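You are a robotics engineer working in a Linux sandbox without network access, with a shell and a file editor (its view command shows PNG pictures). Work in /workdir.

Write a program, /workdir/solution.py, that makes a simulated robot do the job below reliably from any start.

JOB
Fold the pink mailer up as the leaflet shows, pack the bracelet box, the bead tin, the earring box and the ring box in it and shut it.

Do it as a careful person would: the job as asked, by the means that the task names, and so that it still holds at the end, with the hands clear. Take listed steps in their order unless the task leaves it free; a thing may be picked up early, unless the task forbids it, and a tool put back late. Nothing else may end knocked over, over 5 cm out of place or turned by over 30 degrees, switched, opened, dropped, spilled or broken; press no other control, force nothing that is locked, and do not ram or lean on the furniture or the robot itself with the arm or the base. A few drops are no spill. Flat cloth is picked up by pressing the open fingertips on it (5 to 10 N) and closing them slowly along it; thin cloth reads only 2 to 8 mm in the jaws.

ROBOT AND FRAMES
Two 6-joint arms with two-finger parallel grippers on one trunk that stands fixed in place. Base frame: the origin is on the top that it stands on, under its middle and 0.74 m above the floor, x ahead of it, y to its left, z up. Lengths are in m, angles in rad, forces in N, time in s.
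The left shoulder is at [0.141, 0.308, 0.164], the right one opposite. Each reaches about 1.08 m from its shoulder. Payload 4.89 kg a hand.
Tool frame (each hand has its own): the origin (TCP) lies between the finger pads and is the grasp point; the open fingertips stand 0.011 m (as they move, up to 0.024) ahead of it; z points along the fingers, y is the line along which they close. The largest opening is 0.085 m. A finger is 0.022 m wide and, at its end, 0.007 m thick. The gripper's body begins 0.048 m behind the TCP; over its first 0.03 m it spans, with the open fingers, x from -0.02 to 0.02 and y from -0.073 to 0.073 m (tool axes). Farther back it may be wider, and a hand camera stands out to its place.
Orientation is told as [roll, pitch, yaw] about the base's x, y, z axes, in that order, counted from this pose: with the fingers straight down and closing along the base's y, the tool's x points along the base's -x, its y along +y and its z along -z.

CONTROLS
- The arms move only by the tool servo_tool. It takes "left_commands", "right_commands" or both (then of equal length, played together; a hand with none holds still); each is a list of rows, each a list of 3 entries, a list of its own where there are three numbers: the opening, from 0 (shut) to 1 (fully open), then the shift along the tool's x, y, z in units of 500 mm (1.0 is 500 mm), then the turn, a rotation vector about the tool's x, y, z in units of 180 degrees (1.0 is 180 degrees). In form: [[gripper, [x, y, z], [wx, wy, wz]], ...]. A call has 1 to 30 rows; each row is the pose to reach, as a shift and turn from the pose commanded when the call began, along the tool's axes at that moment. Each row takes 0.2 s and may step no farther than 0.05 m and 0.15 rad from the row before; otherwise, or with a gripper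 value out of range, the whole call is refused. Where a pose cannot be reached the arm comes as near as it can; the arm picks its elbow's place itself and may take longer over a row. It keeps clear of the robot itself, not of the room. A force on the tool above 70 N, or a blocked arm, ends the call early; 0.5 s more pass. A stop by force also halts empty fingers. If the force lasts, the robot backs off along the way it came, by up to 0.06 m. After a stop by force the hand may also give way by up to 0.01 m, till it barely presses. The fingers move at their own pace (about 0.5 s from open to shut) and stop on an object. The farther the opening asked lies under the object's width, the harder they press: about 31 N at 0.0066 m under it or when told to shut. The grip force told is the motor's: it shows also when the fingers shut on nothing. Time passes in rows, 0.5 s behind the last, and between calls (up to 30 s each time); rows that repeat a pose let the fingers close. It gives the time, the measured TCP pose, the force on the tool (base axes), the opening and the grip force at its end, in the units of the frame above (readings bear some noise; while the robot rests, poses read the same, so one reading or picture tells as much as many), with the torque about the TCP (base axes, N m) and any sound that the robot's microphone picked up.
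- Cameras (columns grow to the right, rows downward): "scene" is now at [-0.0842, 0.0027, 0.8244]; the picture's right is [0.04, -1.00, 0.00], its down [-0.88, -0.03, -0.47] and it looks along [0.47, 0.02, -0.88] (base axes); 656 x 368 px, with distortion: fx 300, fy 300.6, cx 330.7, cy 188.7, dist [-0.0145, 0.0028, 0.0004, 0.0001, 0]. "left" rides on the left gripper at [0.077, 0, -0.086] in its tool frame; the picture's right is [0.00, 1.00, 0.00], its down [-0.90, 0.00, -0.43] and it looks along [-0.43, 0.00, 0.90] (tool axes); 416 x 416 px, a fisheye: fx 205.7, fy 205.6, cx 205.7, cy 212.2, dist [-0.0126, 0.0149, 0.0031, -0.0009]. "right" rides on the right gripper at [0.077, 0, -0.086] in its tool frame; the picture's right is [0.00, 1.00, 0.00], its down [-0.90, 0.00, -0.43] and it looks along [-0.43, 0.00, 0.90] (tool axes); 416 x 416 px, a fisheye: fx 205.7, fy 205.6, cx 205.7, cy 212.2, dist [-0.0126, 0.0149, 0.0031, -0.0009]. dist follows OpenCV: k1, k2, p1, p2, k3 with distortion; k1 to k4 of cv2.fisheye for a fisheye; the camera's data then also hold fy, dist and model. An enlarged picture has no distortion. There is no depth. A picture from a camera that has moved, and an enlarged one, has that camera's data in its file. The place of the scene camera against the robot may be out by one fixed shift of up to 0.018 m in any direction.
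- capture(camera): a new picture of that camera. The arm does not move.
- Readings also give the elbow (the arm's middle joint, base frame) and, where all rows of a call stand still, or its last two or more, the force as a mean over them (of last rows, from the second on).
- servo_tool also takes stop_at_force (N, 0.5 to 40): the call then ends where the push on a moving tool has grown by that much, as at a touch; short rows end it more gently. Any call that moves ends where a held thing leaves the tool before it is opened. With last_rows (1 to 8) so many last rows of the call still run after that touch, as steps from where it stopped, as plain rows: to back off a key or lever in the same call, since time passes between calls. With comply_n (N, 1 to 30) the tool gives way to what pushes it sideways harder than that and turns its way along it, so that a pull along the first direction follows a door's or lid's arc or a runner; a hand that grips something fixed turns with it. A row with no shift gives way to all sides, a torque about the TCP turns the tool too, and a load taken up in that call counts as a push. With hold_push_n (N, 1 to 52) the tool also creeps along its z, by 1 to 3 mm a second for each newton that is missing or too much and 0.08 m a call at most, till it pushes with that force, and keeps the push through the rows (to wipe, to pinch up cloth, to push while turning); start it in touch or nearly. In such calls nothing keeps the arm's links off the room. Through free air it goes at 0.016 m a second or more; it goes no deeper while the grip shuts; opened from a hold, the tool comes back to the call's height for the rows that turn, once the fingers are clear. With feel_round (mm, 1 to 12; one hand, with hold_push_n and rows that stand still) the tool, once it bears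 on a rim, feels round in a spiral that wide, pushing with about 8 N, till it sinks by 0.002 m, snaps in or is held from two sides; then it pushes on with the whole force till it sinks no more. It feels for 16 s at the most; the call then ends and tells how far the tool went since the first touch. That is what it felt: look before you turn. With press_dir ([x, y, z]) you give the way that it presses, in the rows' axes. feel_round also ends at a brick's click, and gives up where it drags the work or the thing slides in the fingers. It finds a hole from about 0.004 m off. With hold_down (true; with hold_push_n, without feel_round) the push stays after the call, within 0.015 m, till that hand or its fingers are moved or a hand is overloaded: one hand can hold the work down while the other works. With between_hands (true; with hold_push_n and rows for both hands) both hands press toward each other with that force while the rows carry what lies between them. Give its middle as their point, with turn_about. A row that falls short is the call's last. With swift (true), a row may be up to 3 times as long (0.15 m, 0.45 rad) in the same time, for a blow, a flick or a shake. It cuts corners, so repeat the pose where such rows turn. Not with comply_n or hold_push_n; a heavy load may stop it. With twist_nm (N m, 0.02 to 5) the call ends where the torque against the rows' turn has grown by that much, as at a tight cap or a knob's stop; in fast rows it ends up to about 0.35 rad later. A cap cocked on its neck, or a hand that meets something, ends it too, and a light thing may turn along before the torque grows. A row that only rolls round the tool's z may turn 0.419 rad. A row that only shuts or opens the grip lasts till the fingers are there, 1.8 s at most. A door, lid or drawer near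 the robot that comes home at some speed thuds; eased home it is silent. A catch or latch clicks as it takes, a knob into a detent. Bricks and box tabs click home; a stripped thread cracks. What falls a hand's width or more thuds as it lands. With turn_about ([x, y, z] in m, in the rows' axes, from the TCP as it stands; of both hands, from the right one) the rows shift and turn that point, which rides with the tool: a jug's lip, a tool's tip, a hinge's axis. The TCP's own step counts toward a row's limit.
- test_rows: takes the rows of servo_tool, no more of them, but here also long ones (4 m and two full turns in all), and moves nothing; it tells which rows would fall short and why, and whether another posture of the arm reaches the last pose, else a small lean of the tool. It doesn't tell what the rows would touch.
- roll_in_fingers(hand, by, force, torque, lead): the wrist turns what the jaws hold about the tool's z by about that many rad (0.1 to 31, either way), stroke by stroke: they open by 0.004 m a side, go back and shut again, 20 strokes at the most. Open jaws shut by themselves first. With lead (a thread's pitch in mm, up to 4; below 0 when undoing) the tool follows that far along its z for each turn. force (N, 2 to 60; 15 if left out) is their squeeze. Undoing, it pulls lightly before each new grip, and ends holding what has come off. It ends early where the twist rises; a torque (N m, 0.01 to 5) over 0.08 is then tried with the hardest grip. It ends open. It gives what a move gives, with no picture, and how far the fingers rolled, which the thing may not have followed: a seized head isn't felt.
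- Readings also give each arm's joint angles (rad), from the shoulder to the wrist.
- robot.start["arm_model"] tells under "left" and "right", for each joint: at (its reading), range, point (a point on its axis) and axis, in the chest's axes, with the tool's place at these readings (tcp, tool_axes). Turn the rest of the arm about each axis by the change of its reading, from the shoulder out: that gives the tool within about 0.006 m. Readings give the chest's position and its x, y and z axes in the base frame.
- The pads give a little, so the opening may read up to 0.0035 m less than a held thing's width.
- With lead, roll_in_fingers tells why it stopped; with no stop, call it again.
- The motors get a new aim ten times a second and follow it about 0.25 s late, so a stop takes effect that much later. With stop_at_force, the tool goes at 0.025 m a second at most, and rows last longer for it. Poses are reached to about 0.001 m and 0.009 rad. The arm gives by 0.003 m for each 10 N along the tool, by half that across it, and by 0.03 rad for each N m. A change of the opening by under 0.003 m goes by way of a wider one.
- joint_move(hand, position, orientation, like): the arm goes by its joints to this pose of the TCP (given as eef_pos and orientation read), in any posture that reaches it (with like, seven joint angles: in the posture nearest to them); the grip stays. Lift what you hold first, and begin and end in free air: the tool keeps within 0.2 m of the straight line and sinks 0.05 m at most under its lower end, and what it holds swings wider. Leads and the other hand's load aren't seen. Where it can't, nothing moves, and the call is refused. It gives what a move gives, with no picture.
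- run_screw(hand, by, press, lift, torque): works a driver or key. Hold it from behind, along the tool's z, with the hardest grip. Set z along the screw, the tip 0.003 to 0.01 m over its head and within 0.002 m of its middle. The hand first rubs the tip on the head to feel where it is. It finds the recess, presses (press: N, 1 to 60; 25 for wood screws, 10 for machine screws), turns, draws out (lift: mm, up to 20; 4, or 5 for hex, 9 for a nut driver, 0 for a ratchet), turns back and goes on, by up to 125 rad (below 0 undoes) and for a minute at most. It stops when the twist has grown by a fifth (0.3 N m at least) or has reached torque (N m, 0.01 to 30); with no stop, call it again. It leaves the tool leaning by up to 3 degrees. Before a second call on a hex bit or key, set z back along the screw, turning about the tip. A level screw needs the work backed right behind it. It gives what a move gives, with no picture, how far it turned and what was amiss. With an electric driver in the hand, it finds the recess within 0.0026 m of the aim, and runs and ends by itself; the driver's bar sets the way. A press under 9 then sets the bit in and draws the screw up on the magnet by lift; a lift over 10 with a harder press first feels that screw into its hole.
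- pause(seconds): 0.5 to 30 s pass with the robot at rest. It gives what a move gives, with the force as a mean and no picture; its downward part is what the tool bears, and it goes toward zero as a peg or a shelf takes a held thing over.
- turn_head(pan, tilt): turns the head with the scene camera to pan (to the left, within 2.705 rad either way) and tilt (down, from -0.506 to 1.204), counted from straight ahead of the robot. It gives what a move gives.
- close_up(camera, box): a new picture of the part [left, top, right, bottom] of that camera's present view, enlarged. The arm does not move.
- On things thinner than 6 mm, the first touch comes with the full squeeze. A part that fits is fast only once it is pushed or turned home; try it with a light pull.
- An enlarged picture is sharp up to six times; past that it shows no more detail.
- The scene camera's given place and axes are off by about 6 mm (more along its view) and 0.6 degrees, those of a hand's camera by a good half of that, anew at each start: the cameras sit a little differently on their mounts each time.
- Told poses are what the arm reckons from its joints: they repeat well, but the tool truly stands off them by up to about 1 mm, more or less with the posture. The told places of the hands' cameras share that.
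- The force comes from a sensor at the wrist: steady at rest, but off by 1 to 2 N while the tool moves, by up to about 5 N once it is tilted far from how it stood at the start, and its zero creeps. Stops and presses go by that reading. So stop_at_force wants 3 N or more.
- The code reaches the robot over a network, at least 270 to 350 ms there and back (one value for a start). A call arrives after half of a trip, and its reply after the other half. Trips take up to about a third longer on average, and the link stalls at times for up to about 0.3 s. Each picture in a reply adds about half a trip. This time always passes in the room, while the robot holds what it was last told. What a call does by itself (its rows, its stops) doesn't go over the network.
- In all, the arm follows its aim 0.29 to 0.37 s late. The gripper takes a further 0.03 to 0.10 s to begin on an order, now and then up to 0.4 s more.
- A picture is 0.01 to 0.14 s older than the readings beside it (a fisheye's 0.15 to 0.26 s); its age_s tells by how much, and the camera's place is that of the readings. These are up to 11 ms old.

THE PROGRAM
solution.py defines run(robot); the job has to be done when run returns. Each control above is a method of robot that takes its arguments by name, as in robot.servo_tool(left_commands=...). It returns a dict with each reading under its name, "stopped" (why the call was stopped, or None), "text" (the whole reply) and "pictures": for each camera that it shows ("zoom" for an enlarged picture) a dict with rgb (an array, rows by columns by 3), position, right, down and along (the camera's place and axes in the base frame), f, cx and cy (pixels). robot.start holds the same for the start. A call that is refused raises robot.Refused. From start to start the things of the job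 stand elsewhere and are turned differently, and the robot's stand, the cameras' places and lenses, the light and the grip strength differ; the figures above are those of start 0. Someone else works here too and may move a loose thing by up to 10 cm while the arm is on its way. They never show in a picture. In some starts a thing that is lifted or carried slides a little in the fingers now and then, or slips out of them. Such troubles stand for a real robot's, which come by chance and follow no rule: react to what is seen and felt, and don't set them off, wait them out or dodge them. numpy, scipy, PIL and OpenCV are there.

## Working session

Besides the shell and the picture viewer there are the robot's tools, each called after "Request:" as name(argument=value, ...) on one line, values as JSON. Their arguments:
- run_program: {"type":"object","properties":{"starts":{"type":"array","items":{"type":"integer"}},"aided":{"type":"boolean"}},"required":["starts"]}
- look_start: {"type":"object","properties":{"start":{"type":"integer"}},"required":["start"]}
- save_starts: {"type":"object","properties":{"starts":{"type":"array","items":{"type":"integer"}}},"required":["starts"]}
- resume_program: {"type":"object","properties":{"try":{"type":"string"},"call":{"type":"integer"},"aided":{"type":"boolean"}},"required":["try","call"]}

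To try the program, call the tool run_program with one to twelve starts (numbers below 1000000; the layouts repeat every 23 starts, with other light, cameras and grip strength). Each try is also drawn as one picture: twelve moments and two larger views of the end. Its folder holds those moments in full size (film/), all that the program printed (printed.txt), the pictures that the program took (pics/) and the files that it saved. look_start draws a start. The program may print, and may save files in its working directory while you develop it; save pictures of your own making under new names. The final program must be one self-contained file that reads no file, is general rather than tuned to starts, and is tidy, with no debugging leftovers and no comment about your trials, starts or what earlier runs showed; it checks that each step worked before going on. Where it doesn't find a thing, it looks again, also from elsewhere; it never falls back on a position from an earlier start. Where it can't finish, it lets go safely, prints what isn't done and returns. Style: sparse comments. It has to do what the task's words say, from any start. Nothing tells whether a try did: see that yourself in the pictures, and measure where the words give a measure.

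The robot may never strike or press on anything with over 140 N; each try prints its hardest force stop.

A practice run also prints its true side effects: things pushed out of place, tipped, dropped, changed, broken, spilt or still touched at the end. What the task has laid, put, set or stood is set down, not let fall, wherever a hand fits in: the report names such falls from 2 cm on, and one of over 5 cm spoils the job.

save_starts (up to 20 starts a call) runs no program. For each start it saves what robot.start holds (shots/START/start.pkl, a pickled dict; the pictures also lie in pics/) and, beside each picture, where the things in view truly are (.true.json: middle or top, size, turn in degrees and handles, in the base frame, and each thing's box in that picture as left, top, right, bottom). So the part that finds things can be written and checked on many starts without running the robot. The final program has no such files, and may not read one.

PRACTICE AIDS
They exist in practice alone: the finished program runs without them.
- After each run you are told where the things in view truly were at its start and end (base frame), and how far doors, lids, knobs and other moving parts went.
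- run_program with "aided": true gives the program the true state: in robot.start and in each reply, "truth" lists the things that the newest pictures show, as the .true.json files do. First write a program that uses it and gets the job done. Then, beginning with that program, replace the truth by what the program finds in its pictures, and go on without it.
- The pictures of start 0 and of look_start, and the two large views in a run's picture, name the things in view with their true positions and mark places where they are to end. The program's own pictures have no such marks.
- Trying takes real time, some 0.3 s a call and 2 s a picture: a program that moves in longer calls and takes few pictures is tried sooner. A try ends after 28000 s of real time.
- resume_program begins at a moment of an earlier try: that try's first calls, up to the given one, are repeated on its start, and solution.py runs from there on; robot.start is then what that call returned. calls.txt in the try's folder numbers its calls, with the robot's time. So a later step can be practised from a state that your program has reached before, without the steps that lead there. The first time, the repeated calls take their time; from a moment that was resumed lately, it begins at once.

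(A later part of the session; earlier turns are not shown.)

```bash
cd /workdir && cat src/d_steps.py
```

```text
# What the hands do, in the mailer's frame. A flap's strokes are written with x pointing outward.

class Stroke:
    """Poses that are played in rows of the given length. The kind tells what is done besides.
    During: the part of the task's shapes that the card goes through meanwhile."""

    def __init__(self, step, poses, kind=None, during=(0, None)):
        self.step, self.poses, self.kind, self.during = step, poses, kind, during


class Way:
    """The strokes of one hand."""

    def __init__(self, *strokes):
        self.strokes = strokes
        self.poses = [p for stroke in strokes for p in stroke.poses]

    def mapped(self, change):
        return Way(*[Stroke(s.step, [change(p) for p in s.poses], s.kind, s.during) for s in self.strokes])

    def placed(self, place):
        return self.mapped(lambda p: p.placed(place))

    def mirrored(self, sx=1, sy=1):
        return self.mapped(lambda p: p.mirrored(sx, sy))


def face(x, z, lean, camera, opening=51, roll=0, yaw=0):
    """Fingers with their narrow sides toward the card, placed by the lower edge of those sides."""
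    R = ry(lean) @ rz(yaw) @ rx(roll)
    return Pose(np.array([x, 0, z]) + 11 * R[:, 0], R @ tool(camera), opening)


def against(point, normal, R, opening=0):
    """Fingers that touch a plane at this point, with the edge or corner that gets there first."""
    side = np.clip(8 * np.asarray(normal) @ R[:, :2], -1, 1)
    return Pose(point + R[:, :2] @ (side * (11, 7 + opening / 2)), R, opening)


def behind(crease, radius, angle, lean, camera, opening=51, aside=0, sway=0):
    """Fingers on the outside of a flap that stands at this angle."""
    return against((crease + radius * cos(angle), aside, radius * sin(angle)), (sin(angle), 0, -cos(angle)),
                   rx(-sway) @ tool(camera, lean, 0), opening)


def touching(x, y, z, R, opening=0):
    """Fingers with their lowest corner at the height z."""
    return Pose((x, y, z + np.abs(R[2, :2]) @ (11, 7 + opening / 2)), R, opening)


def catch(crease, length, camera, slack, raised):
    """One finger lifts the flap's edge by friction, the other gets under it, and both follow it up.
    A flap that is raised already is met from outside."""
    x = crease + length

    def walk(dx, roll, yaw):
        return face(x + dx + 30 * sin(abs(yaw)), 30 * sin(roll), 0, camera, 51, roll, yaw)

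    rise = []
    for height, lean in ((10, 3), (16, 9), (24, 15), (34, 21), (46, 25), (0.5 * length + 12, 25), (0.7 * length + 4, 25)):
        angle = np.degrees(np.arcsin(min(height, 0.7 * length + 4) / length))
        radius = length - 1.2 - slack * (angle / 45) ** 1.3
        rise.append(face(crease + radius * cos(angle) + 1.57 - 6 * sin(lean), radius * sin(angle) - 6 * cos(lean),
                         lean, camera, yaw=-3))
    lift = 2 * [walk(-1.2, 0, 3)] + [walk(-1.3, 3, 3)] + 2 * [walk(-1.5, 6, 3)] + [walk(-1.4, 6, 0)] + 2 * [walk(-1.5, 6, -3)]
    if raised:
        first = [Stroke(30, [rise[2].shifted(20).back(60), rise[2].shifted(20)], None, (0, 1)), Stroke(10, rise[2:5], None, (0, 2))]
    else:
        first = [Stroke(40, [walk(-14, 0, 3).at(60), walk(-14, 0, 3).at(5)], None, (0, 1)), Stroke(10, lift + rise[:5], 'edge', (0, 2))]
    return first + [Stroke(14, rise[5:], None, (1, 4))]


FRONT_OVER, BACK_OVER = 148, 149


def front_way(x, camera, raised):
    swing = [behind(56, 48, a, 25, camera) for a in (62, 90, 118, 134, FRONT_OVER)]
    return Way(*catch(56, 61.7, camera, 0, raised), Stroke(10, swing, 'set'),
               Stroke(25, [face(50, 56, 25, camera), face(72, 100, 25, camera)])).placed((x, 0, -90))


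def back_way(x, camera, lean, raised):
    """Lifts the lid by its edge, slides down behind it and presses the wall over. The other hand bends the lid back."""
    def at(*poses):
        return [behind(56, r, a, lean, camera, aside=np.clip(x, -25, 25) - x) for r, a in poses]

    swing = [behind(56, r, a, 25, camera) for r, a in ((214, 58), (212, 72), (212, 86), (208, 102))]
    return Way(*catch(56, 228.6, camera, 6, raised), Stroke(20, swing[:2], None, (3, 6)), Stroke(25, swing[2:], None, (5, 7)),
               Stroke(20, at((150, 102), (48, 104)), None, (6, 7)), Stroke(10, at((48, 120)), None, (6, 8)),
               Stroke(4, at((48, 126), (46, BACK_OVER)), 'set', (7, 9)),
               Stroke(20, at((50, 100), (85, 38), (140, 26)), None, (9, 10))).placed((np.clip(x, -25, 25), 0, 90))


def ear_way(camera, first, last, end):
    """For the right back ear. The hand leans one way at first, to pass the wing, and another at last."""
    a, b = (Pose((0, 0, 0), tool(camera, *lean)) for lean in (first, last))

    def tip(x, y, u=0):
        return a.toward(b, u).shifted(x, y, 15)

    return Way(Stroke(30, [tip(160, 88).back(60), tip(160, 88), tip(126, 86)]),
               Stroke(12, [tip(119, 55), tip(104, 25, 0.4), tip(78, 17, 0.8), tip(54, end, 1)], 'set'),
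               Stroke(20, [tip(70, 26, 1).back(25), tip(70, 26, 1).back(90)]))


def outer_way(camera, raised):
    return Way(*catch(85.8, 129.9, camera, 14, raised), Stroke(14, [behind(85.8, 108, a, 25, camera) for a in (60, 76, 92)]),
               Stroke(25, [behind(85.8, r, a, 25, camera) for r, a in ((110, 72), (150, 66))]))


def jaw(x, z, opening, lean, camera):
    """Jaws across the side wall, placed by the inner finger's tip."""
    return Pose(np.array([x, 0, z]) + opening / 2 * ry(lean) @ X, tool(camera, lean, 0), opening)


def inner_way(camera):
    """The jaws close from an inward lean, so that the inner pad lifts the tabs along the floor to their slots."""
    shut = Pose((83.3, 0, 24), tool(camera))
    closing = [jaw(*a, camera) for a in ((52, 32, 44, -12), (56.5, 22, 38, -12), (66, 22, 26, -8.5), (73.5, 22, 16, -4), (78.5, 22, 9, -1))]
    return Way(Stroke(25, [jaw(x, z, 50, 25, camera) for x, z in ((238, 105), (212, 62), (165, 58))]),
               Stroke(15, [jaw(x, z, 50, 25, camera) for x, z in ((120, 80), (95, 92))]),
               Stroke(10, [jaw(72, 92, 50, 25, camera), jaw(50, 72, 42, 25, camera)]),
               Stroke(8, [jaw(52, 50, 36, 15, camera)]), Stroke(4, closing + 3 * [shut]), Stroke(3, [shut.at(9)]),
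               Stroke(20, 2 * [shut.opened(22).at(20)], 'locked'), Stroke(30, [shut.opened(22).at(100)]))


HINGE = np.array([0, 56, 62.9])
LID, HELD_LID = 109.6, -10


def on_lid(lid, along, tuck=0, beyond=0):
    """A point on the middle line of the lid or its tuck. The lid is upright at 0 and shut at 90."""
    return HINGE + along * rx(lid) @ Z + beyond * rx(lid + tuck) @ Z


def wing_way(camera, lean):
    """One finger sweeps the wing round to the front, then the jaws squeeze it against the lid."""
    def at(x, front, rear):
        tip = HINGE + (x, -(front + rear) / 2, 70)
        return Pose(tip, tool(camera, lean, 0), front - rear).turned(rx(HELD_LID), HINGE)

    return Way(Stroke(30, [at(122, -30, -40).back(70), at(122, -30, -40), at(122, -18, -30)]),
               Stroke(10, [at(118, 10, -20), at(106, 30, -20), at(88, 38, -20), at(70, 38, -20), at(60, 32, -16)]),
               Stroke(8, [at(60, 15, -8)] + 3 * [at(60, 4, -3)]),
               Stroke(25, [at(64, 30, -14), at(100, 45, -14).back(20), at(100, 45, -14).back(80)]))


def tuck_way(lid, camera, x, aside):
    """Takes the tuck loosely between the jaws and bends it forward while the lid goes back."""
    def at(lid, tuck, opening, beyond=13):
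        return Pose(on_lid(lid, LID, tuck, beyond) + x * X, rx(lid + tuck) @ tool(camera, aside, 0), opening)

    return Way(Stroke(25, [at(lid, 0, 60, 85), at(lid, 0, 60)]), Stroke(12, [at(lid, 0, 5)]),
               Stroke(10, [at(lid + u * (-55 - lid), 95 * u, 5) for u in np.linspace(0, 1, 6)[1:]]),
               Stroke(20, [at(-45, 70, 30), at(-40, 62, 40, 90)]))


def lid_way(lid, camera):
    """The front finger swings the lid forward and runs on over the tuck. The jaws then steer the corner home."""
    def push(lid, lean, off=0):
        return against(on_lid(lid, 95) + (0.85 + off) * rx(lid) @ Y, rx(lid) @ Y, rx(lean) @ tool(camera), 40)

    def astride(lid, tuck, lean, grip=38, opening=None):
        front, normal, across = on_lid(lid, LID, tuck, grip) + 0.85 * rx(lid + tuck) @ Y, rx(lid) @ Y, rx(lean) @ Y
        opening = opening or ((HINGE - front) @ normal + 0.85) / (across @ normal)
        return Pose(front + opening / 2 * across, rx(lean) @ tool(camera), opening)

    def heel(lid, along, lean, opening):
        return Pose(on_lid(lid, along) + 0.85 * rx(lid) @ Y - opening / 2 * rx(lean) @ Y, rx(lean) @ tool(camera), opening)

    swing = [push(a, np.interp(a, (-20, 0, 20, 44), (-25, -20, -12, 0))) for a in (lid + 10, 0, 20) if lid < a < 44] + [push(44, 0)]
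    first = push(lid, np.interp(lid, (-20, 44), (-30, 0)), 35)
    return Way(Stroke(30, [first.back(70), first]), Stroke(12, swing),
               Stroke(8, [astride(42, 50, 0, 0, 40), astride(40, 62, 0, 38, 45)]),
               Stroke(5, [astride(40, 85, 3, 38, 56), astride(41, 116, 8, 38, 43), astride(54, 116, 18, 38, 43),
                          astride(68, 112, 24, 35, 43)]),
               Stroke(6, [heel(73, 80, 12, 43), heel(82, 80, 0, 43), heel(92, 80, 0, 43)], 'set'),
               Stroke(25, [heel(90, 80, 0, 43).shifted(z=75)]))


class Thing:
    """Something to pack: its width between the jaws, length and height, and its spot in the box.
    at: its x, y, yaw and the height of its foot, while it is known to lie outside."""

    def __init__(self, name, size, spot, tilt, symmetry):
        self.name, self.size, self.spot, self.tilt, self.symmetry = name, size, np.array(spot), tilt, symmetry
        self.grip, self.round = size[2] - (10 if tilt else 14), symmetry < 90
        circle = [(cos(a), sin(a)) for a in range(0, 360, 18)]
        self.outline = np.array(circle if self.round else rectangle(-1, 1, -1, 1)) * size[:2] / 2
        self.at, self.packed = None, False

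    def points(self):
        return to_base(level(filled(self.outline, 10), self.at[3] + self.size[2] - 3), self.at)

    def picks(self, pitch):
        x, y, yaw, z = self.at
        return [Pose((x, y, z + self.grip), rz(yaw + turn) @ rx(pitch) @ tool(-90), self.size[0] + 18)
                for turn in range(0, 360, self.symmetry)]

    def put(self, pitch):
        """The lower things go in tilted, which keeps the finger's heel over the side wall."""
        tip = self.spot + self.size[0] / 2 * sin(abs(self.tilt)) * Z + self.grip * ry(self.tilt) @ Z
        return Pose(tip, ry(self.tilt) @ rx(pitch) @ tool(-90), self.size[0] - 7)


def goods():
    return [Thing('bracelet box', (47, 77, 20), (-38, 0, 1.7), 10, 180), Thing('bead tin', (56, 56, 22), (33, 0, 1.7), -10, 30),
            Thing('earring box', (52, 52, 22), (-33, 0, 21.7), 0, 90), Thing('ring box', (42, 42, 21), (33, 0, 23.7), 0, 90)]


def shove_way(camera, lean, by):
    """Pushes the flat mailer to its left, at the back ear, which is in line with its weight."""
    def tip(x, z):
        return touching(x, 63, z, tool(camera, lean, 90))

    return Way(Stroke(40, [tip(115, 5).back(70), tip(115, 5)]),
               Stroke(8, [tip(152, 0), tip(142 - by, 0)], 'table'), Stroke(30, [tip(146 - by, 1), tip(146 - by, 5).back(70)]))


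class Press:
    """The other hand holds the base down."""
    push = 22

    def __init__(self, x, y, camera, lean, toward, side=1):
        self.pose = touching(x, y, 0, tool(camera, lean, toward)).mirrored(side)
        self.poses = [self.pose, self.pose.back(95)]


class Brace:
    """The other hand stands on a back ear and draws the back wall upright by it."""

    def __init__(self, camera, lean, toward, side):
        self.R, self.side = tool(camera, lean, toward), side
        self.poses = [self.at(92, -4), self.at(72, 0).back(55)]

    def at(self, wall, above):
        y, z = 56 + 58.6 * cos(wall) - 20 * sin(wall), 0.9 + 58.6 * sin(wall) + 20 * cos(wall)
        return touching(83.5, y, z + above, self.R).mirrored(self.side)


class Rest:
    """The other hand stands with both fingertips on a side wall."""
    push = 16

    def __init__(self, lean, side):
        R = tool(0, lean, 0)
        self.pose = Pose((86.7, -8, 63.7) + 7.5 * ry(lean) @ X, R, 50).mirrored(side)
        self.poses = [self.pose, self.pose.back(60)]


class Clamp:
    """The other hand has the lid and its tuck between the fingers, near a corner."""

    def __init__(self, lid, camera, side):
        self.upright = Pose(HINGE + (52, 0, 99), tool(camera, 20, 0)).mirrored(side)
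        self.open = self.at(lid).opened(64).back(6)
        self.poses = [self.at(HELD_LID), self.open.back(75)]

    def at(self, lid):
        return self.upright.turned(rx(lid), HINGE)


class Pinch:
    """A hand has the front wall between its fingers."""

    def __init__(self, x, camera, lean):
        self.x, self.R = x, tool(camera, lean, 0)
        self.poses = [self.at(90), self.at(78).opened(34).back(70)]

    def at(self, wall):
        return Pose((self.x, -56 - 28 * cos(wall), 0.9 + 28 * sin(wall)), rx(90 - wall) @ self.R)


GRIPS = [Pinch(x, camera, lean) for camera in (0, 180) for x, lean in ((0, 0), (30, 7), (-30, -7), (45, 22), (-45, -22))]


class Task:
    """A piece of work: the ways to do it, the other hand's holds, the shapes that the card takes and is left in.
    It is done when the first crease of the shape after has that share of its angle."""

    def __init__(self, name, ways, holds, shapes, after, share=0.65):
        self.name, self.ways, self.holds, self.shapes, self.after = name, ways, holds, shapes, after
        self.crease = next(iter(after))
        self.least = share * after[self.crease]

    def done(self, shape):
        return shape.get(self.crease, 0) >= self.least


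class Packing:
    def __init__(self, thing):
        self.name, self.thing, self.after = thing.name, thing, {}

    def done(self, shape):
        return self.thing.packed


def locked(shape, side):
    return ('tabs', side) in shape


def wall_tasks(shape):
    behind_front = [Press(0, 34, *a) for a in ((90, 22, 90), (90, 6, 90), (30, 25, 60), (150, 25, 120), (-90, 26, 90))]
    before_back = [Press(x, y, -90, lean, toward) for x in (0, 35, -35)
                   for y, lean, toward in ((-11, 20, -90), (-8, 24, -60), (-8, 24, -120), (-14, 17, -45), (-14, 17, -135))]
    fronts = [front_way(x, camera, shape.get('front', 0) > 30).mirrored(s) for x in (0, 44, -44) for camera in (0, 180) for s in (1, -1)]
    backs = [back_way(x, camera, lean, shape.get('back', 0) > 14).mirrored(s)
             for x in (0, 25, -25, 45, -45) for camera, lean in ((0, 34), (180, 44)) for s in (1, -1)]
    lids = [{'back': a} for a in (12, 28, 45, 62, 82, 104)] + [{'back': a, 'lid': 100 - a} for a in (126, 150)]
    return [Task('front wall', fronts, behind_front, [{'front': a} for a in (12, 28, 45, 90, 140)], {'front': 88}),
            Task('back wall', backs, before_back, lids + [{'back': 88, 'lid': -32}], {'back': 80, 'lid': -32})]


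def side_tasks(shape, s):
    side = 'right ' if s > 0 else 'left '
    aside = [Pinch(-45 * s, camera, -22 * s) for camera in (0, 180)] + [Pinch(-30 * s, camera, 0) for camera in (0, 180)]
    aside += [Press(-25, -3, 180, 15, 180, s), Press(-15, 0, -135, 20, -150, s)]
    backs = [ear_way(*a, 28).mirrored(s) for a in ((-45, (38, 0), (25, -50)), (-90, (48, 0), (18, -40)))]
    fronts = [ear_way(camera, (lean, 0), (lean, 0), 23).mirrored(s, -1) for lean in (18, 32) for camera in (90, -90)]
    outers = [outer_way(camera, shape.get(('outer', s), 0) > 18).mirrored(s) for camera in (0, 180)]
    steady = aside[:4] + [Rest(22, -s)] if locked(shape, -s) else [Brace(0, 12, -45, -s), Brace(-40, 18, -45, -s)]
    rolled = {(part, s): 90 for part in ('tabs', 'inner', 'top', 'outer', 'front ear', 'back ear')}
    return [Task(side + 'back ear', backs, aside, [{('back ear', s): -20}], {('back ear', s): 87}, 0.55),
            Task(side + 'front ear', fronts, aside, [{('front ear', s): -20}], {('front ear', s): 87}, 0.55),
            Task(side + 'outer wall', outers, aside, [{('outer', s): a} for a in (15, 40, 65, 90)], {('outer', s): 46}, 0.6),
            Task(side + 'inner wall', [inner_way(-90).mirrored(s)], steady, [{('outer', s): 90}], {**rolled, 'front': 90, 'back': 90})]


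def lid_angle(shape):
    """How far the lid leans forward, seen from where its hinge is in the finished box."""
    end = outlines({**shape, 'back': max(shape.get('back', 0), 86)})['lid'][2] - HINGE
    return atan2(-end[1], end[2])


def closing_tasks(lid, things):
    pinches = [Pinch(45 * s, camera, 22 * s) for s in (1, -1) for camera in (0, 180)]
    rests = [Rest(22, s) for s in (1, -1)]
    wings = [Task(side + ' wing', [wing_way(camera, 40).mirrored(s) for camera in (0, 180)], [Clamp(lid, camera, -s) for camera in (0, 180)],
                  [{'back': 90, 'lid': HELD_LID, ('wing', s): a} for a in (0, 90)], {('wing', s): 90, 'lid': -23})
             for side, s in (('right', 1), ('left', -1))]
    tucks = [tuck_way(lid, camera, x, 0.6 * x) for x in (0, 25, -25) for camera in (0, 180)]
    tuck = Task('tuck', tucks, rests + pinches, [{'lid': -50, 'tuck': 90}], {'tuck': 45, 'lid': -30}, 0.55)
    shut = Task('lid', [lid_way(lid, camera) for camera in (0, 180)], rests, [{'lid': 0}, {'lid': 45}], {'lid': 90, 'tuck': 90}, 0.92)
    return wings + [tuck] + [Packing(thing) for thing in things] + [shut]


def open_steps(shape, things):
    """What is still to do, in the leaflet's order. The order within a step is free."""
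    (front, back), right, left = wall_tasks(shape), side_tasks(shape, 1), side_tasks(shape, -1)
    closing = closing_tasks(lid_angle(shape), things)
    steps = [[front], [back], right[:2] + left[:2], [left[2], right[2]], [left[3], right[3]], closing[:2]]
    steps = [[task for task in step if not task.done(shape)] for step in steps + [[task] for task in closing[2:]]]
    return [step for step in steps if step]
```

```bash
cd /workdir && cat src/e_plan.py src/h_job.py
```

```text
# Where the mailer has to lie for a piece of work, and how it gets there.

FIXED_BALLS = np.vstack([POST_BALLS[:18], *PEDESTAL.values()])
FIXED_RADII = np.concatenate([POST_RADII[:18], PEDESTAL_RADII, PEDESTAL_RADII])
PARKS = {hand: [Pose((radius, 0, 360), tool(160)).placed((*ARM_BASE[:2], turn)).mirrored(1, s) for turn, radius in (
    (0, 330), (0, 480), (25, 500), (-35, 330), (-25, 480), (-70, 280), (-110, 280), (-138, 300), (-138, 400),
    (60, 330), (135, 330), (160, 360))]
    for hand, s in zip(HANDS, (-1, 1))}
ASIDE, REGRIP, LIFTED = 5, 400, 115


def spread(points, places):
    return (rz(places[:, 2])[:, None] @ points[..., None])[..., 0] + (places * (1, 1, 0))[:, None]


def rim(shapes):
    points = np.vstack([dense(outline, 30) for shape in shapes for outline in outlines(shape).values()])
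    outward = np.argsort(-np.hypot(points[:, 0], points[:, 1]))
    return points[outward[np.unique(np.round(points[outward] / 22 + (0, 0, 0.35)), axis=0, return_index=True)[1]]]


def thinned(poses):
    kept = poses[:1]
    for pose in poses[1:-1]:
        if max(np.linalg.norm(pose.tip - kept[-1].tip), np.abs(pose.R - kept[-1].R).max() * 350) > 30:
            kept.append(pose)
    return kept + poses[1:][-1:]


class Planner:
    def __init__(self, clutter, table, things):
        """clutter: points on what stands on the table. table: its sides, as rows of (nx, ny, offset) with n inward."""
        self.clutter, self.table, self.things = clutter, table, things
        self.update()

    def update(self):
        self.points = np.vstack([self.clutter] + [thing.points() for thing in self.things if thing.at is not None])
        self.cloud = Cloud(self.points)

    def inside_table(self, points):
        return (points[..., :2] @ self.table[:, :2].T - self.table[:, 2]).min((-1, -2))

    def card_room(self, shapes, places, sliding=False):
        points = rim(shapes)
        points = points[sliding | (points[:, 2] > 8) | (np.abs(points[:, :2]).max(1) < 60)]
        room = self.inside_table(spread(np.array(rectangle(-70, 70, -56, 56)) @ np.eye(3)[:2], places))
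        raised = points[:, 2] > 8
        for part in np.array_split(np.arange(len(places)), len(places) // 400 + 1):
            part = part[room[part] > -20]
            P = spread(points, places[part])
            room[part] = np.minimum(room[part], self.cloud.room(P, 8))
            if raised.any():
                room[part] = np.minimum(room[part], gaps(P[:, raised], np.zeros(raised.sum()), FIXED_BALLS, FIXED_RADII))
        return room

    def arm_room(self, hand, poses, places, card):
        """For each place, the arm's least room at these poses, its joint angles and its balls."""
        R = rz(places[:, 2])[:, None] @ np.array([p.R for p in poses])
        q = inverse(hand, spread(np.array([p.tcp for p in poses]), places).reshape(-1, 3), R.reshape(-1, 3, 3))
        B = balls(hand, q, np.tile([p.opening for p in poses], len(places)))
        room = np.fmin(own_room(hand, q, B), self.cloud.room(B[:, OUTBOARD:], RADII[OUTBOARD:]) - 3)
        q, B = q.reshape(len(places), -1, 6), B.reshape(len(places), len(poses), -1, 3)
        room = room.reshape(len(places), -1).min(1)
        ok = room > -20
        local = (B[ok, :, :LINKS] - (places[ok] * (1, 1, 0))[:, None, None]) @ rz(places[ok, 2])[:, None]
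        room[ok] = np.minimum(room[ok], card.room(local, RADII[:LINKS]).min(1) - 6)
        return room, q, B

    def rate_packing(self, thing, shape, places):
        """For each place, the best room for fetching and putting, and the (hand, pick, pitch) that gives it."""
        card = Cloud(rim([shape]))
        others = Cloud(np.vstack([t.points() for t in self.things if t is not thing and t.at is not None]
                                   + [self.clutter[self.clutter[:, 2] > thing.at[3] + thing.grip - 2]]))
        limit = np.minimum(self.card_room([shape], places), 25)
        best, choice = np.full(len(places), -20.), [None] * len(places)
        for hand, pitch in ((hand, pitch) for pitch in (8, 0, 20, 32) for hand in HANDS):
            put = thing.put(pitch)
            room = np.minimum(limit, self.arm_room(hand, [put, put.at(LIFTED)], places, card)[0])
            for pick in thing.picks(pitch):
                q = joints(hand, [pick, pick.at(LIFTED)])
                B = balls(hand, q, pick.opening)
                fetch = min(own_room(hand, q, B).min(), others.room(B[0, OUTBOARD:], RADII[OUTBOARD:]) + 12)
                i = np.flatnonzero(np.minimum(room, fetch) > best + 2)
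                local = (B - (places[i] * (1, 1, 0))[:, None, None]) @ rz(places[i, 2])[:, None]
                both = np.minimum(np.minimum(room[i], fetch), card.room(local).min(1) - 8)
                for k in np.flatnonzero(both > best[i] + 2):
                    best[i[k]], choice[i[k]] = both[k], (hand, pick, pitch)
        return best, choice

    def rate(self, task, shape, places, hands=HANDS):
        """For each place, the best room for the task and the (hand, way, hold) that gives it."""
        if isinstance(task, Packing):
            return self.rate_packing(task.thing, shape, places)
        shapes = [shape] + [{**shape, **s} for s in task.shapes]
        card = functools.cache(lambda *during: Cloud(rim(shapes[slice(*during)])))
        limit = np.minimum(self.card_room(shapes, places), 25)
        best, choice = np.full(len(places), -20.), [None] * len(places)
        for hand in hands:
            todo = np.flatnonzero(limit > best)
            if not len(todo):
                break
            holding = [self.arm_room(OTHER[hand], hold.poses, places[todo], card(0, None)) for hold in task.holds]
            cap = np.minimum(limit[todo], np.max([h[0] for h in holding], 0))
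            for way in task.ways:
                room, B = cap.copy(), []
                if way.strokes[1].kind == 'edge':
                    room = np.minimum(room, self.inside_table(spread(way.poses[0].tip[None], places[todo])) + 30)
                i = np.flatnonzero(room > best[todo] + 2)
                roll = np.zeros((len(i), 0))
                for stroke in sorted(way.strokes, key=lambda s: len(s.poses)):
                    if len(i):
                        found = self.arm_room(hand, thinned(stroke.poses), places[todo[i]], card(*stroke.during))
                        room[i] = np.minimum(room[i], found[0])
                        roll = np.column_stack([roll, found[1][..., 5]])
                        keep = (room[i] > best[todo[i]] + 2) & (np.ptp(roll, axis=1) < 200)
                        i, roll, B = i[keep], roll[keep], [b[keep] for b in B + [found[2]]]
                for hold, (held, _, H) in zip(task.holds, holding) if len(i) else ():
                    both = np.minimum(room[i], held[i])
                    for part in B:
                        k = np.flatnonzero(both > best[todo[i]] + 2)
                        both[k] = np.minimum(both[k], room_between(part[k], H[i[k], :1]).min(1))
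                    for k in np.flatnonzero(both > best[todo[i]] + 2):
                        best[todo[i[k]]], choice[todo[i[k]]] = both[k], (hand, way, hold)
        return best, choice

    def carries(self, shape, place):
        """Places that the mailer can be slid to: the places, their costs, and a function that gives the legs of the way."""
        size = np.array([29, 29, 45])
        index = grid(*map(np.arange, size))
        places = place + (index - size // 2) * (20, 20, 10)
        home = len(places) // 2
        room = np.full(len(places), -999.)
        near = (np.hypot(*(places - place)[:, :2].T) < 285) & (np.hypot(places[:, 0], places[:, 1]) > 100) & (places[:, 0] > -20)
        room[near] = self.card_room([shape], places[near], True)
        room[home] = max(room[home], -20)
        free = np.flatnonzero(room >= min(3, room[home] - 1))
        places, room, start, n = places[free], room[free], np.searchsorted(free, home), len(free)
        a, b = cKDTree(index[free]).query_pairs(1.01, np.inf, output_type='ndarray').T
        length = np.linalg.norm((places[a] - places[b]) * (1, 1, 2), axis=1)
        holders, card, edges = [(hand, grip) for hand in HANDS for grip in GRIPS], Cloud(rim([shape])), []
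        for k, (hand, grip) in enumerate(holders, 1):
            pose = grip.at(shape['front']).opened(34)
            arm, q, _ = self.arm_room(hand, [pose], places, card)
            tight = np.minimum(arm, np.maximum(room, 0) + 3)
            ok = (np.minimum(arm[a], arm[b]) >= 1) & (np.abs(q[a, 0, 5] - q[b, 0, 5]) < 90)
            weight = length * (1 + 2 * np.clip(1 - np.minimum(tight[a], tight[b]) / 20, 0, 1))
            edges.append((weight[ok], a[ok] + k * n, b[ok] + k * n))
            ends = np.flatnonzero(arm >= 1)
            ends = ends[self.arm_room(hand, [pose.back(70)], places[ends], card)[0] >= 1]
            edges.append((np.full(len(ends), REGRIP / 2), ends, ends + k * n))
        weight, a, b = map(np.concatenate, zip(*edges))
        cost, before = sparse.csgraph.dijkstra(sparse.coo_matrix((weight, (a, b)), 2 * [n * (len(holders) + 1)]), False, start, True)

        def legs(i):
            nodes = [i]
            while nodes[0] != start:
                nodes.insert(0, before[nodes[0]])
            return [(*holders[k - 1], places[np.array(list(run)) % n]) for k, run in itertools.groupby(nodes, lambda j: j // n) if k]

        cost[start] = np.inf
        return places, cost[:n], legs

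    def new_place(self, steps, shape, place):
        """The legs of a carry to a near place that suits the first task and as many of the next ones as it can."""
        first = steps[0][0]
        places, cost, legs = self.carries(shape, place)
        order = np.argsort(cost)[:np.isfinite(cost).sum()]
        good, room = order[:0], np.full(len(places), 25.)
        for part in np.array_split(order, len(order) // 400 + 1):
            room[part] = self.rate(first, shape, places[part])[0]
            good = np.append(good, part[room[part] > -4])
            if (room[good] > 8).sum() > 150 or (room[good] > 6).any() and cost[part[-1]] > cost[order[0]] + 600:
                break
        if not len(good):
            raise Failed('found no place for the ' + first.name)
        count, left, later = np.zeros(len(places)), good, dict(shape)
        for step in steps:
            suits = np.array([self.rate(task, later, places[left])[0] > 5 for task in step])
            count[left] += suits.sum(0)
            left = left[suits.all(0)]
            if not len(left):
                break
            for task in step:
                later.update(task.after)
        best = good[np.argmax(25 * np.minimum(room[good], 14) + 90 * count[good] - 0.5 * cost[good])]
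        *way, (hand, grip, path) = legs(best)
        if room[best] < 12:
            near = places[best] + grid((0, -7, 7), (0, -7, 7), (0, -3.5, 3.5))
            holding = self.arm_room(hand, [grip.at(shape['front']).opened(34)], near, Cloud(rim([shape])))[0]
            sliding = np.minimum(holding, self.card_room([shape], near, True))
            path[-1] = near[np.argmax(np.where(sliding >= min(1, sliding[0]), self.rate(first, shape, near)[0], -99))]
        return way + [(hand, grip, path)]

    def shove(self, task, shape, place):
        """The hand and the way that push the flat mailer to where the task has most room, or None."""
        steps = np.array([s * by for by in range(12, 80, 8) for s in (1, -1)])
        places = np.array([(*to_base((-by, 0, 0), place)[:2], place[2]) for by in steps])
        lying = self.card_room([{}], np.vstack([places, place]), True)
        room = np.minimum(self.rate(task, shape, places)[0], np.where(lying[:-1] > min(0, lying[-1] - 3), 25, -20))
        card = Cloud(rim([{}]))
        for i in np.argsort(0.02 * np.abs(steps) - np.minimum(room, 12))[:(room > 0).sum()]:
            ways = [shove_way(camera, lean, abs(steps[i])).mirrored(np.sign(steps[i])) for camera in (90, -90) for lean in (20, 35)]
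            rooms = {(hand, way): self.arm_room(hand, way.poses, place[None], card)[0][0] for hand in HANDS for way in ways}
            if max(rooms.values()) > 0:
                return *max(rooms, key=rooms.get), places[i]
        return None


# The job.

CARD = 1.7
SETTING_TIME = 9
TRIES = 5


class Moved(Failed):
    """Something is no longer where it was seen."""


class Job(Eyes):
    def __init__(self, robot):
        super().__init__(robot)
        self.task, self.busy = None, []

    def hold_down(self, hand, hold):
        pose = hold.pose.placed(self.place)
        self.move(hand, [pose.back(7)])
        self.move(hand, [pose.back(-1)], 5)
        self.call('servo_tool', hold_push_n=hold.push, hold_down=True, **{hand + '_commands': 5 * [[pose.opening / 85, [0] * 3, [0] * 3]]})
        self.aim[hand] = self.pose(hand).opened(pose.opening)
        if np.linalg.norm(self.aim[hand].tip - pose.tip) > 7:
            raise Failed('the %s hand finds nothing to hold down' % hand)

    def brace(self, hand, hold):
        wall = min(self.shape['back'], 88)
        self.move(hand, [hold.at(wall, 4).placed(self.place)], 25)
        poses = [hold.at(wall + u * (92 - wall), -1 - 3 * u * u) for u in np.linspace(0, 1, 5)]
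        self.move(hand, [p.placed(self.place) for p in poses], 3)

    def grip(self, hand, pose, what, width, step):
        self.move(hand, 3 * [pose], step)
        if not -2.5 < self.pose(hand).opening - width < 3.3:
            raise Failed('the %s hand missed the %s' % (hand, what))

    def take_wall(self, hand, grip):
        pose = grip.at(self.shape['front']).placed(self.place)
        self.move(hand, [pose.opened(34)], 25)
        self.grip(hand, pose, 'front wall', CARD + 1.3, 10)

    def take_lid(self, hand, hold):
        lid = lid_angle(self.shape)
        self.move(hand, [hold.at(lid).opened(64).back(6).placed(self.place)], 25)
        self.grip(hand, hold.at(lid).placed(self.place), 'lid', CARD + 1.3, 10)
        self.move(hand, [hold.at(a).placed(self.place) for a in np.linspace(lid, HELD_LID, 6)], 10)

    def let_go(self, hand, hold):
        if isinstance(hold, (Press, Rest)):
            pose = hold.pose.placed(self.place)
            self.move(hand, [pose.back(5), hold.poses[1].placed(self.place)])
        elif isinstance(hold, Brace):
            self.move(hand, [self.aim[hand].back(8), self.aim[hand].back(60)])
        elif isinstance(hold, Clamp):
            self.move(hand, 2 * [self.aim[hand].opened(64)], 25)
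            self.move(hand, [self.aim[hand].back(85)], 25)
        else:
            self.move(hand, 2 * [self.aim[hand].opened(30)], 30)
            self.move(hand, [self.aim[hand].back(70)], 30)

    def feel_table(self, hand):
        """Presses on the flat card under the fingers. Returns how much higher the table is than the arm reckons."""
        touch = touching(*self.aim[hand].tip[:2], 0, self.aim[hand].R, self.aim[hand].opening)
        self.move(hand, 2 * [touch.shifted(z=-1)], 10)
        return self.pose(hand).tip[2] - touch.tip[2] - CARD + 0.2

    def feel_edge(self, hand, touch):
        """How far a flat flap's edge lies from where the pose touch expects it."""
        out = (touch.tip - self.aim[hand].tip) * (1, 1, 0)
        out /= np.linalg.norm(out)
        z = self.feel_table(hand) + 0.3
        for start in (4, 10):
            outside = touch.shifted(*((1.2 + start) * out))
            self.move(hand, [self.aim[hand].at(6), outside.at(6), outside.at(z), outside.at(z)], 20)
            if self.pose(hand).tip[2] < z + 0.9:
                break
        free = self.force(hand)
        for d in np.arange(start - 1, -8, -1):
            self.move(hand, [touch.shifted(*((1.2 + d) * out)).at(z)])
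            push = (self.force(hand) - free) @ out
            if push > 1.4:
                return (d + push / 4) * out + z * Z
        raise Failed('felt no edge')

    def follow(self, hand, strokes, repeats=2, clicks=0):
        """Plays the strokes. Returns how many clicks were heard."""
        offset = np.zeros(3)
        for i, stroke in enumerate(strokes):
            if stroke.kind == 'edge':
                offset = self.feel_edge(hand, stroke.poses[0])
            elif stroke.kind == 'table':
                offset = (self.feel_table(hand) + 0.1) * Z
                self.move(hand, [self.aim[hand].shifted(z=7), stroke.poses[0].shifted(z=6)], 20)
            clicks += self.move(hand, [p.shifted(*offset) for p in stroke.poses], stroke.step).count('click')
            if stroke.kind == 'set':
                self.call('pause', seconds=SETTING_TIME)
            elif stroke.kind == 'locked' and clicks < 2 and repeats:
                self.move(hand, [self.aim[hand].at(45)], 15)
                return self.follow(hand, strokes[i - 3:], repeats - 1, clicks)
        return clicks

    def perform(self, task, hand, way, hold):
        helper = OTHER[hand]
        held, above = (p.placed(self.place) for p in hold.poses)
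        first = way.poses[0].placed(self.place)
        self.reach(helper, above, [held])
        if not self.travel(hand, first, self.obstacles()):
            self.reach(hand, first)
            self.reach(helper, above)
        if not self.confirm(HANDS):
            raise Moved('the mailer has moved')
        self.busy = HANDS
        if isinstance(hold, (Press, Rest)):
            self.hold_down(helper, hold)
        elif isinstance(hold, Brace):
            self.brace(helper, hold)
        elif isinstance(hold, Clamp):
            self.take_lid(helper, hold)
        else:
            self.take_wall(helper, hold)
        if self.follow(hand, way.placed(self.place).strokes) and task.crease not in CREASES:
            self.shape.update(task.after)
        self.let_go(helper, hold)

    def carry(self, hand, grip, path):
        """Slides the mailer along the path by its front wall."""
        along = [grip.at(self.shape['front']).placed(place) for place in path]
        self.reach(hand, along[0].opened(34).back(70), along, path)
        if not self.confirm([hand]):
            raise Moved('the mailer has moved')
        self.busy = [hand]
        self.take_wall(hand, grip)
        self.move(hand, [p.shifted(z=3) for p in [self.aim[hand]] + along[1:]] + along[-1:], 30, 6)
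        self.place = path[-1]
        self.let_go(hand, grip)

    def shove(self, hand, way, goal):
        self.reach(hand, way.poses[0].placed(self.place), way.placed(self.place).poses)
        if not self.confirm([hand]):
            raise Moved('the mailer has moved')
        self.busy = [hand]
        self.follow(hand, way.placed(self.place).strokes)
        self.place = goal

    def set_down(self, hand, thing, pose, spare):
        """Lowers the held thing till it bears and lets it go. False if that is too far above the pose."""
        self.move(hand, [pose.at(LIFTED), pose.at(85)], 25)
        for force in (4, 10):
            self.move(hand, [pose.shifted(z=-3)], 5, stop_at_force=force)
            if self.aim[hand].tip[2] < pose.tip[2] + spare:
                self.move(hand, 3 * [self.aim[hand].opened(thing.size[0] + 8)], 20)
                self.load = None
                self.move(hand, [self.aim[hand].back(16), self.aim[hand].back(30).at(LIFTED)], 25)
                return True
        self.move(hand, [pose.at(LIFTED)], 25)
        return False

    def pack(self, thing, hand, pick, pitch):
        put, seen = thing.put(pitch), thing.at
        self.reach(hand, pick.at(LIFTED), [pick, put.placed(self.place), put.placed(self.place).at(LIFTED)])
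        if not self.spot(thing, self.view(hand), seen[None]):
            raise Failed('the %s is no longer to be seen' % thing.name)
        if np.abs(thing.at - seen)[:2].max() > 15 or not thing.round and abs(wrap(thing.at[2] - seen[2], thing.symmetry)) > 20:
            raise Failed('the %s has moved' % thing.name)
        pick = max(thing.picks(pitch), key=lambda p: np.sum(p.R * pick.R))
        self.busy = [hand]
        self.move(hand, [pick.at(70), pick.shifted(z=thing.size[2])])
        self.move(hand, [pick], 10, stop_at_force=8)
        thing.at = None
        self.planner.update()
        if self.aim[hand].tip[2] > pick.tip[2] + 4:
            raise Failed('the fingers do not get round the ' + thing.name)
        pick = pick.opened(put.opening)
        self.grip(hand, pick, thing.name, thing.size[0] - 1.5, 20)
        self.load = hand, thing, pick
        self.move(hand, [pick.at(LIFTED)], 25)
        self.busy = []
        self.reach(hand, put.placed(self.place).at(LIFTED))
        if self.pose(hand).opening < thing.size[0] - 5:
            self.load = None
            raise Failed('the %s slipped from the fingers' % thing.name)
        if not self.confirm([hand]):
            raise Moved('the mailer has moved')
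        thing.packed = self.set_down(hand, thing, put.placed(self.place), 58 - thing.spot[2] - thing.size[2])
        if not thing.packed:
            raise Failed('the %s does not go in' % thing.name)

    def back_off(self):
        """Frees the hands from whatever they were at. A held thing goes back where it came from."""
        if self.load:
            hand, thing, pick = self.load
            self.reach(hand, pick.at(LIFTED))
            self.set_down(hand, thing, pick, 60)
        for hand in self.busy:
            self.aim[hand] = self.pose(hand)
            if self.reply[hand + '_grasp_force'] > 5 and self.aim[hand].opening > 0.5:
                self.move(hand, 2 * [self.aim[hand].opened(min(self.aim[hand].opening + 20, 85))], 20)
            self.move(hand, [self.aim[hand].back(np.clip(100 - self.aim[hand].tip[2], 20, 80))], 15)
        self.busy = []

    def make_room(self, steps):
        if self.shape.get('front', 0) > 45:
            for leg in self.planner.new_place(steps, self.shape, self.place):
                self.carry(*leg)
                self.busy = []
                self.locate()
        elif shove := self.planner.shove(steps[0][0], self.shape, self.place):
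            self.shove(*shove)
            self.busy = []
            self.locate()

    def choose(self, step):
        """The first task of the step that has room where the mailer lies, else the one with most: (room, task, choice)."""
        options = []
        for task in step:
            room, choice = self.planner.rate(task, self.shape, self.place[None])
            options.append((room[0], task, choice[0]))
            if room[0] >= 2:
                break
        return max(options, key=lambda option: option[0])

    def advance(self, steps):
        """Has one go at the next task."""
        self.find_things()
        room, task, choice = self.choose(steps[0])
        for enough in (2, -3):
            if room < enough:
                self.make_room(steps)
                steps = open_steps(self.shape, self.things)
                room, task, choice = self.choose(steps[0])
        if room < -10:
            raise Failed('no room for the ' + task.name)
        if isinstance(task, Packing):
            self.pack(task.thing, *choice)
        else:
            self.task = task
            self.perform(task, *choice)
        self.busy = []

    def begin(self):
        self.call('turn_head', pan=0, tilt=1.2)
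        self.play({hand: in_steps([self.aim[hand], self.aim[hand].at(380)], 40) for hand in HANDS})
        for tries in range(TRIES, 0, -1):
            try:
                self.survey([{}])
                return self.calibrate()
            except Failed as trouble:
                if tries == 1:
                    raise
                print('Looking again:', trouble)

    def work(self):
        self.begin()
        tries = collections.Counter()
        while steps := open_steps(self.shape, self.things):
            name, self.task = ', '.join(task.name for task in steps[0]), None
            tries[name] += 1
            if tries[name] > TRIES:
                raise Failed('the %s would not go' % name)
            try:
                self.advance(steps)
            except Moved as trouble:
                print('Looking again:', trouble)
                self.back_off()
                self.survey([self.shape])
                self.task = None
            except (Failed, self.robot.Refused) as trouble:
                print('Trying again:', trouble)
                self.back_off()
            self.locate(self.task)


def run(robot):
    job = Job(robot)
    try:
        job.work()
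        print('The mailer is folded, packed and shut.')
    except (Failed, robot.Refused) as trouble:
        print('Stopped: %s. Not done: %s.' % (trouble, ', '.join(t.name for step in open_steps(job.shape, job.things) for t in step)))
    with contextlib.suppress(Failed, robot.Refused):
        job.back_off()
        job.park_both()
```

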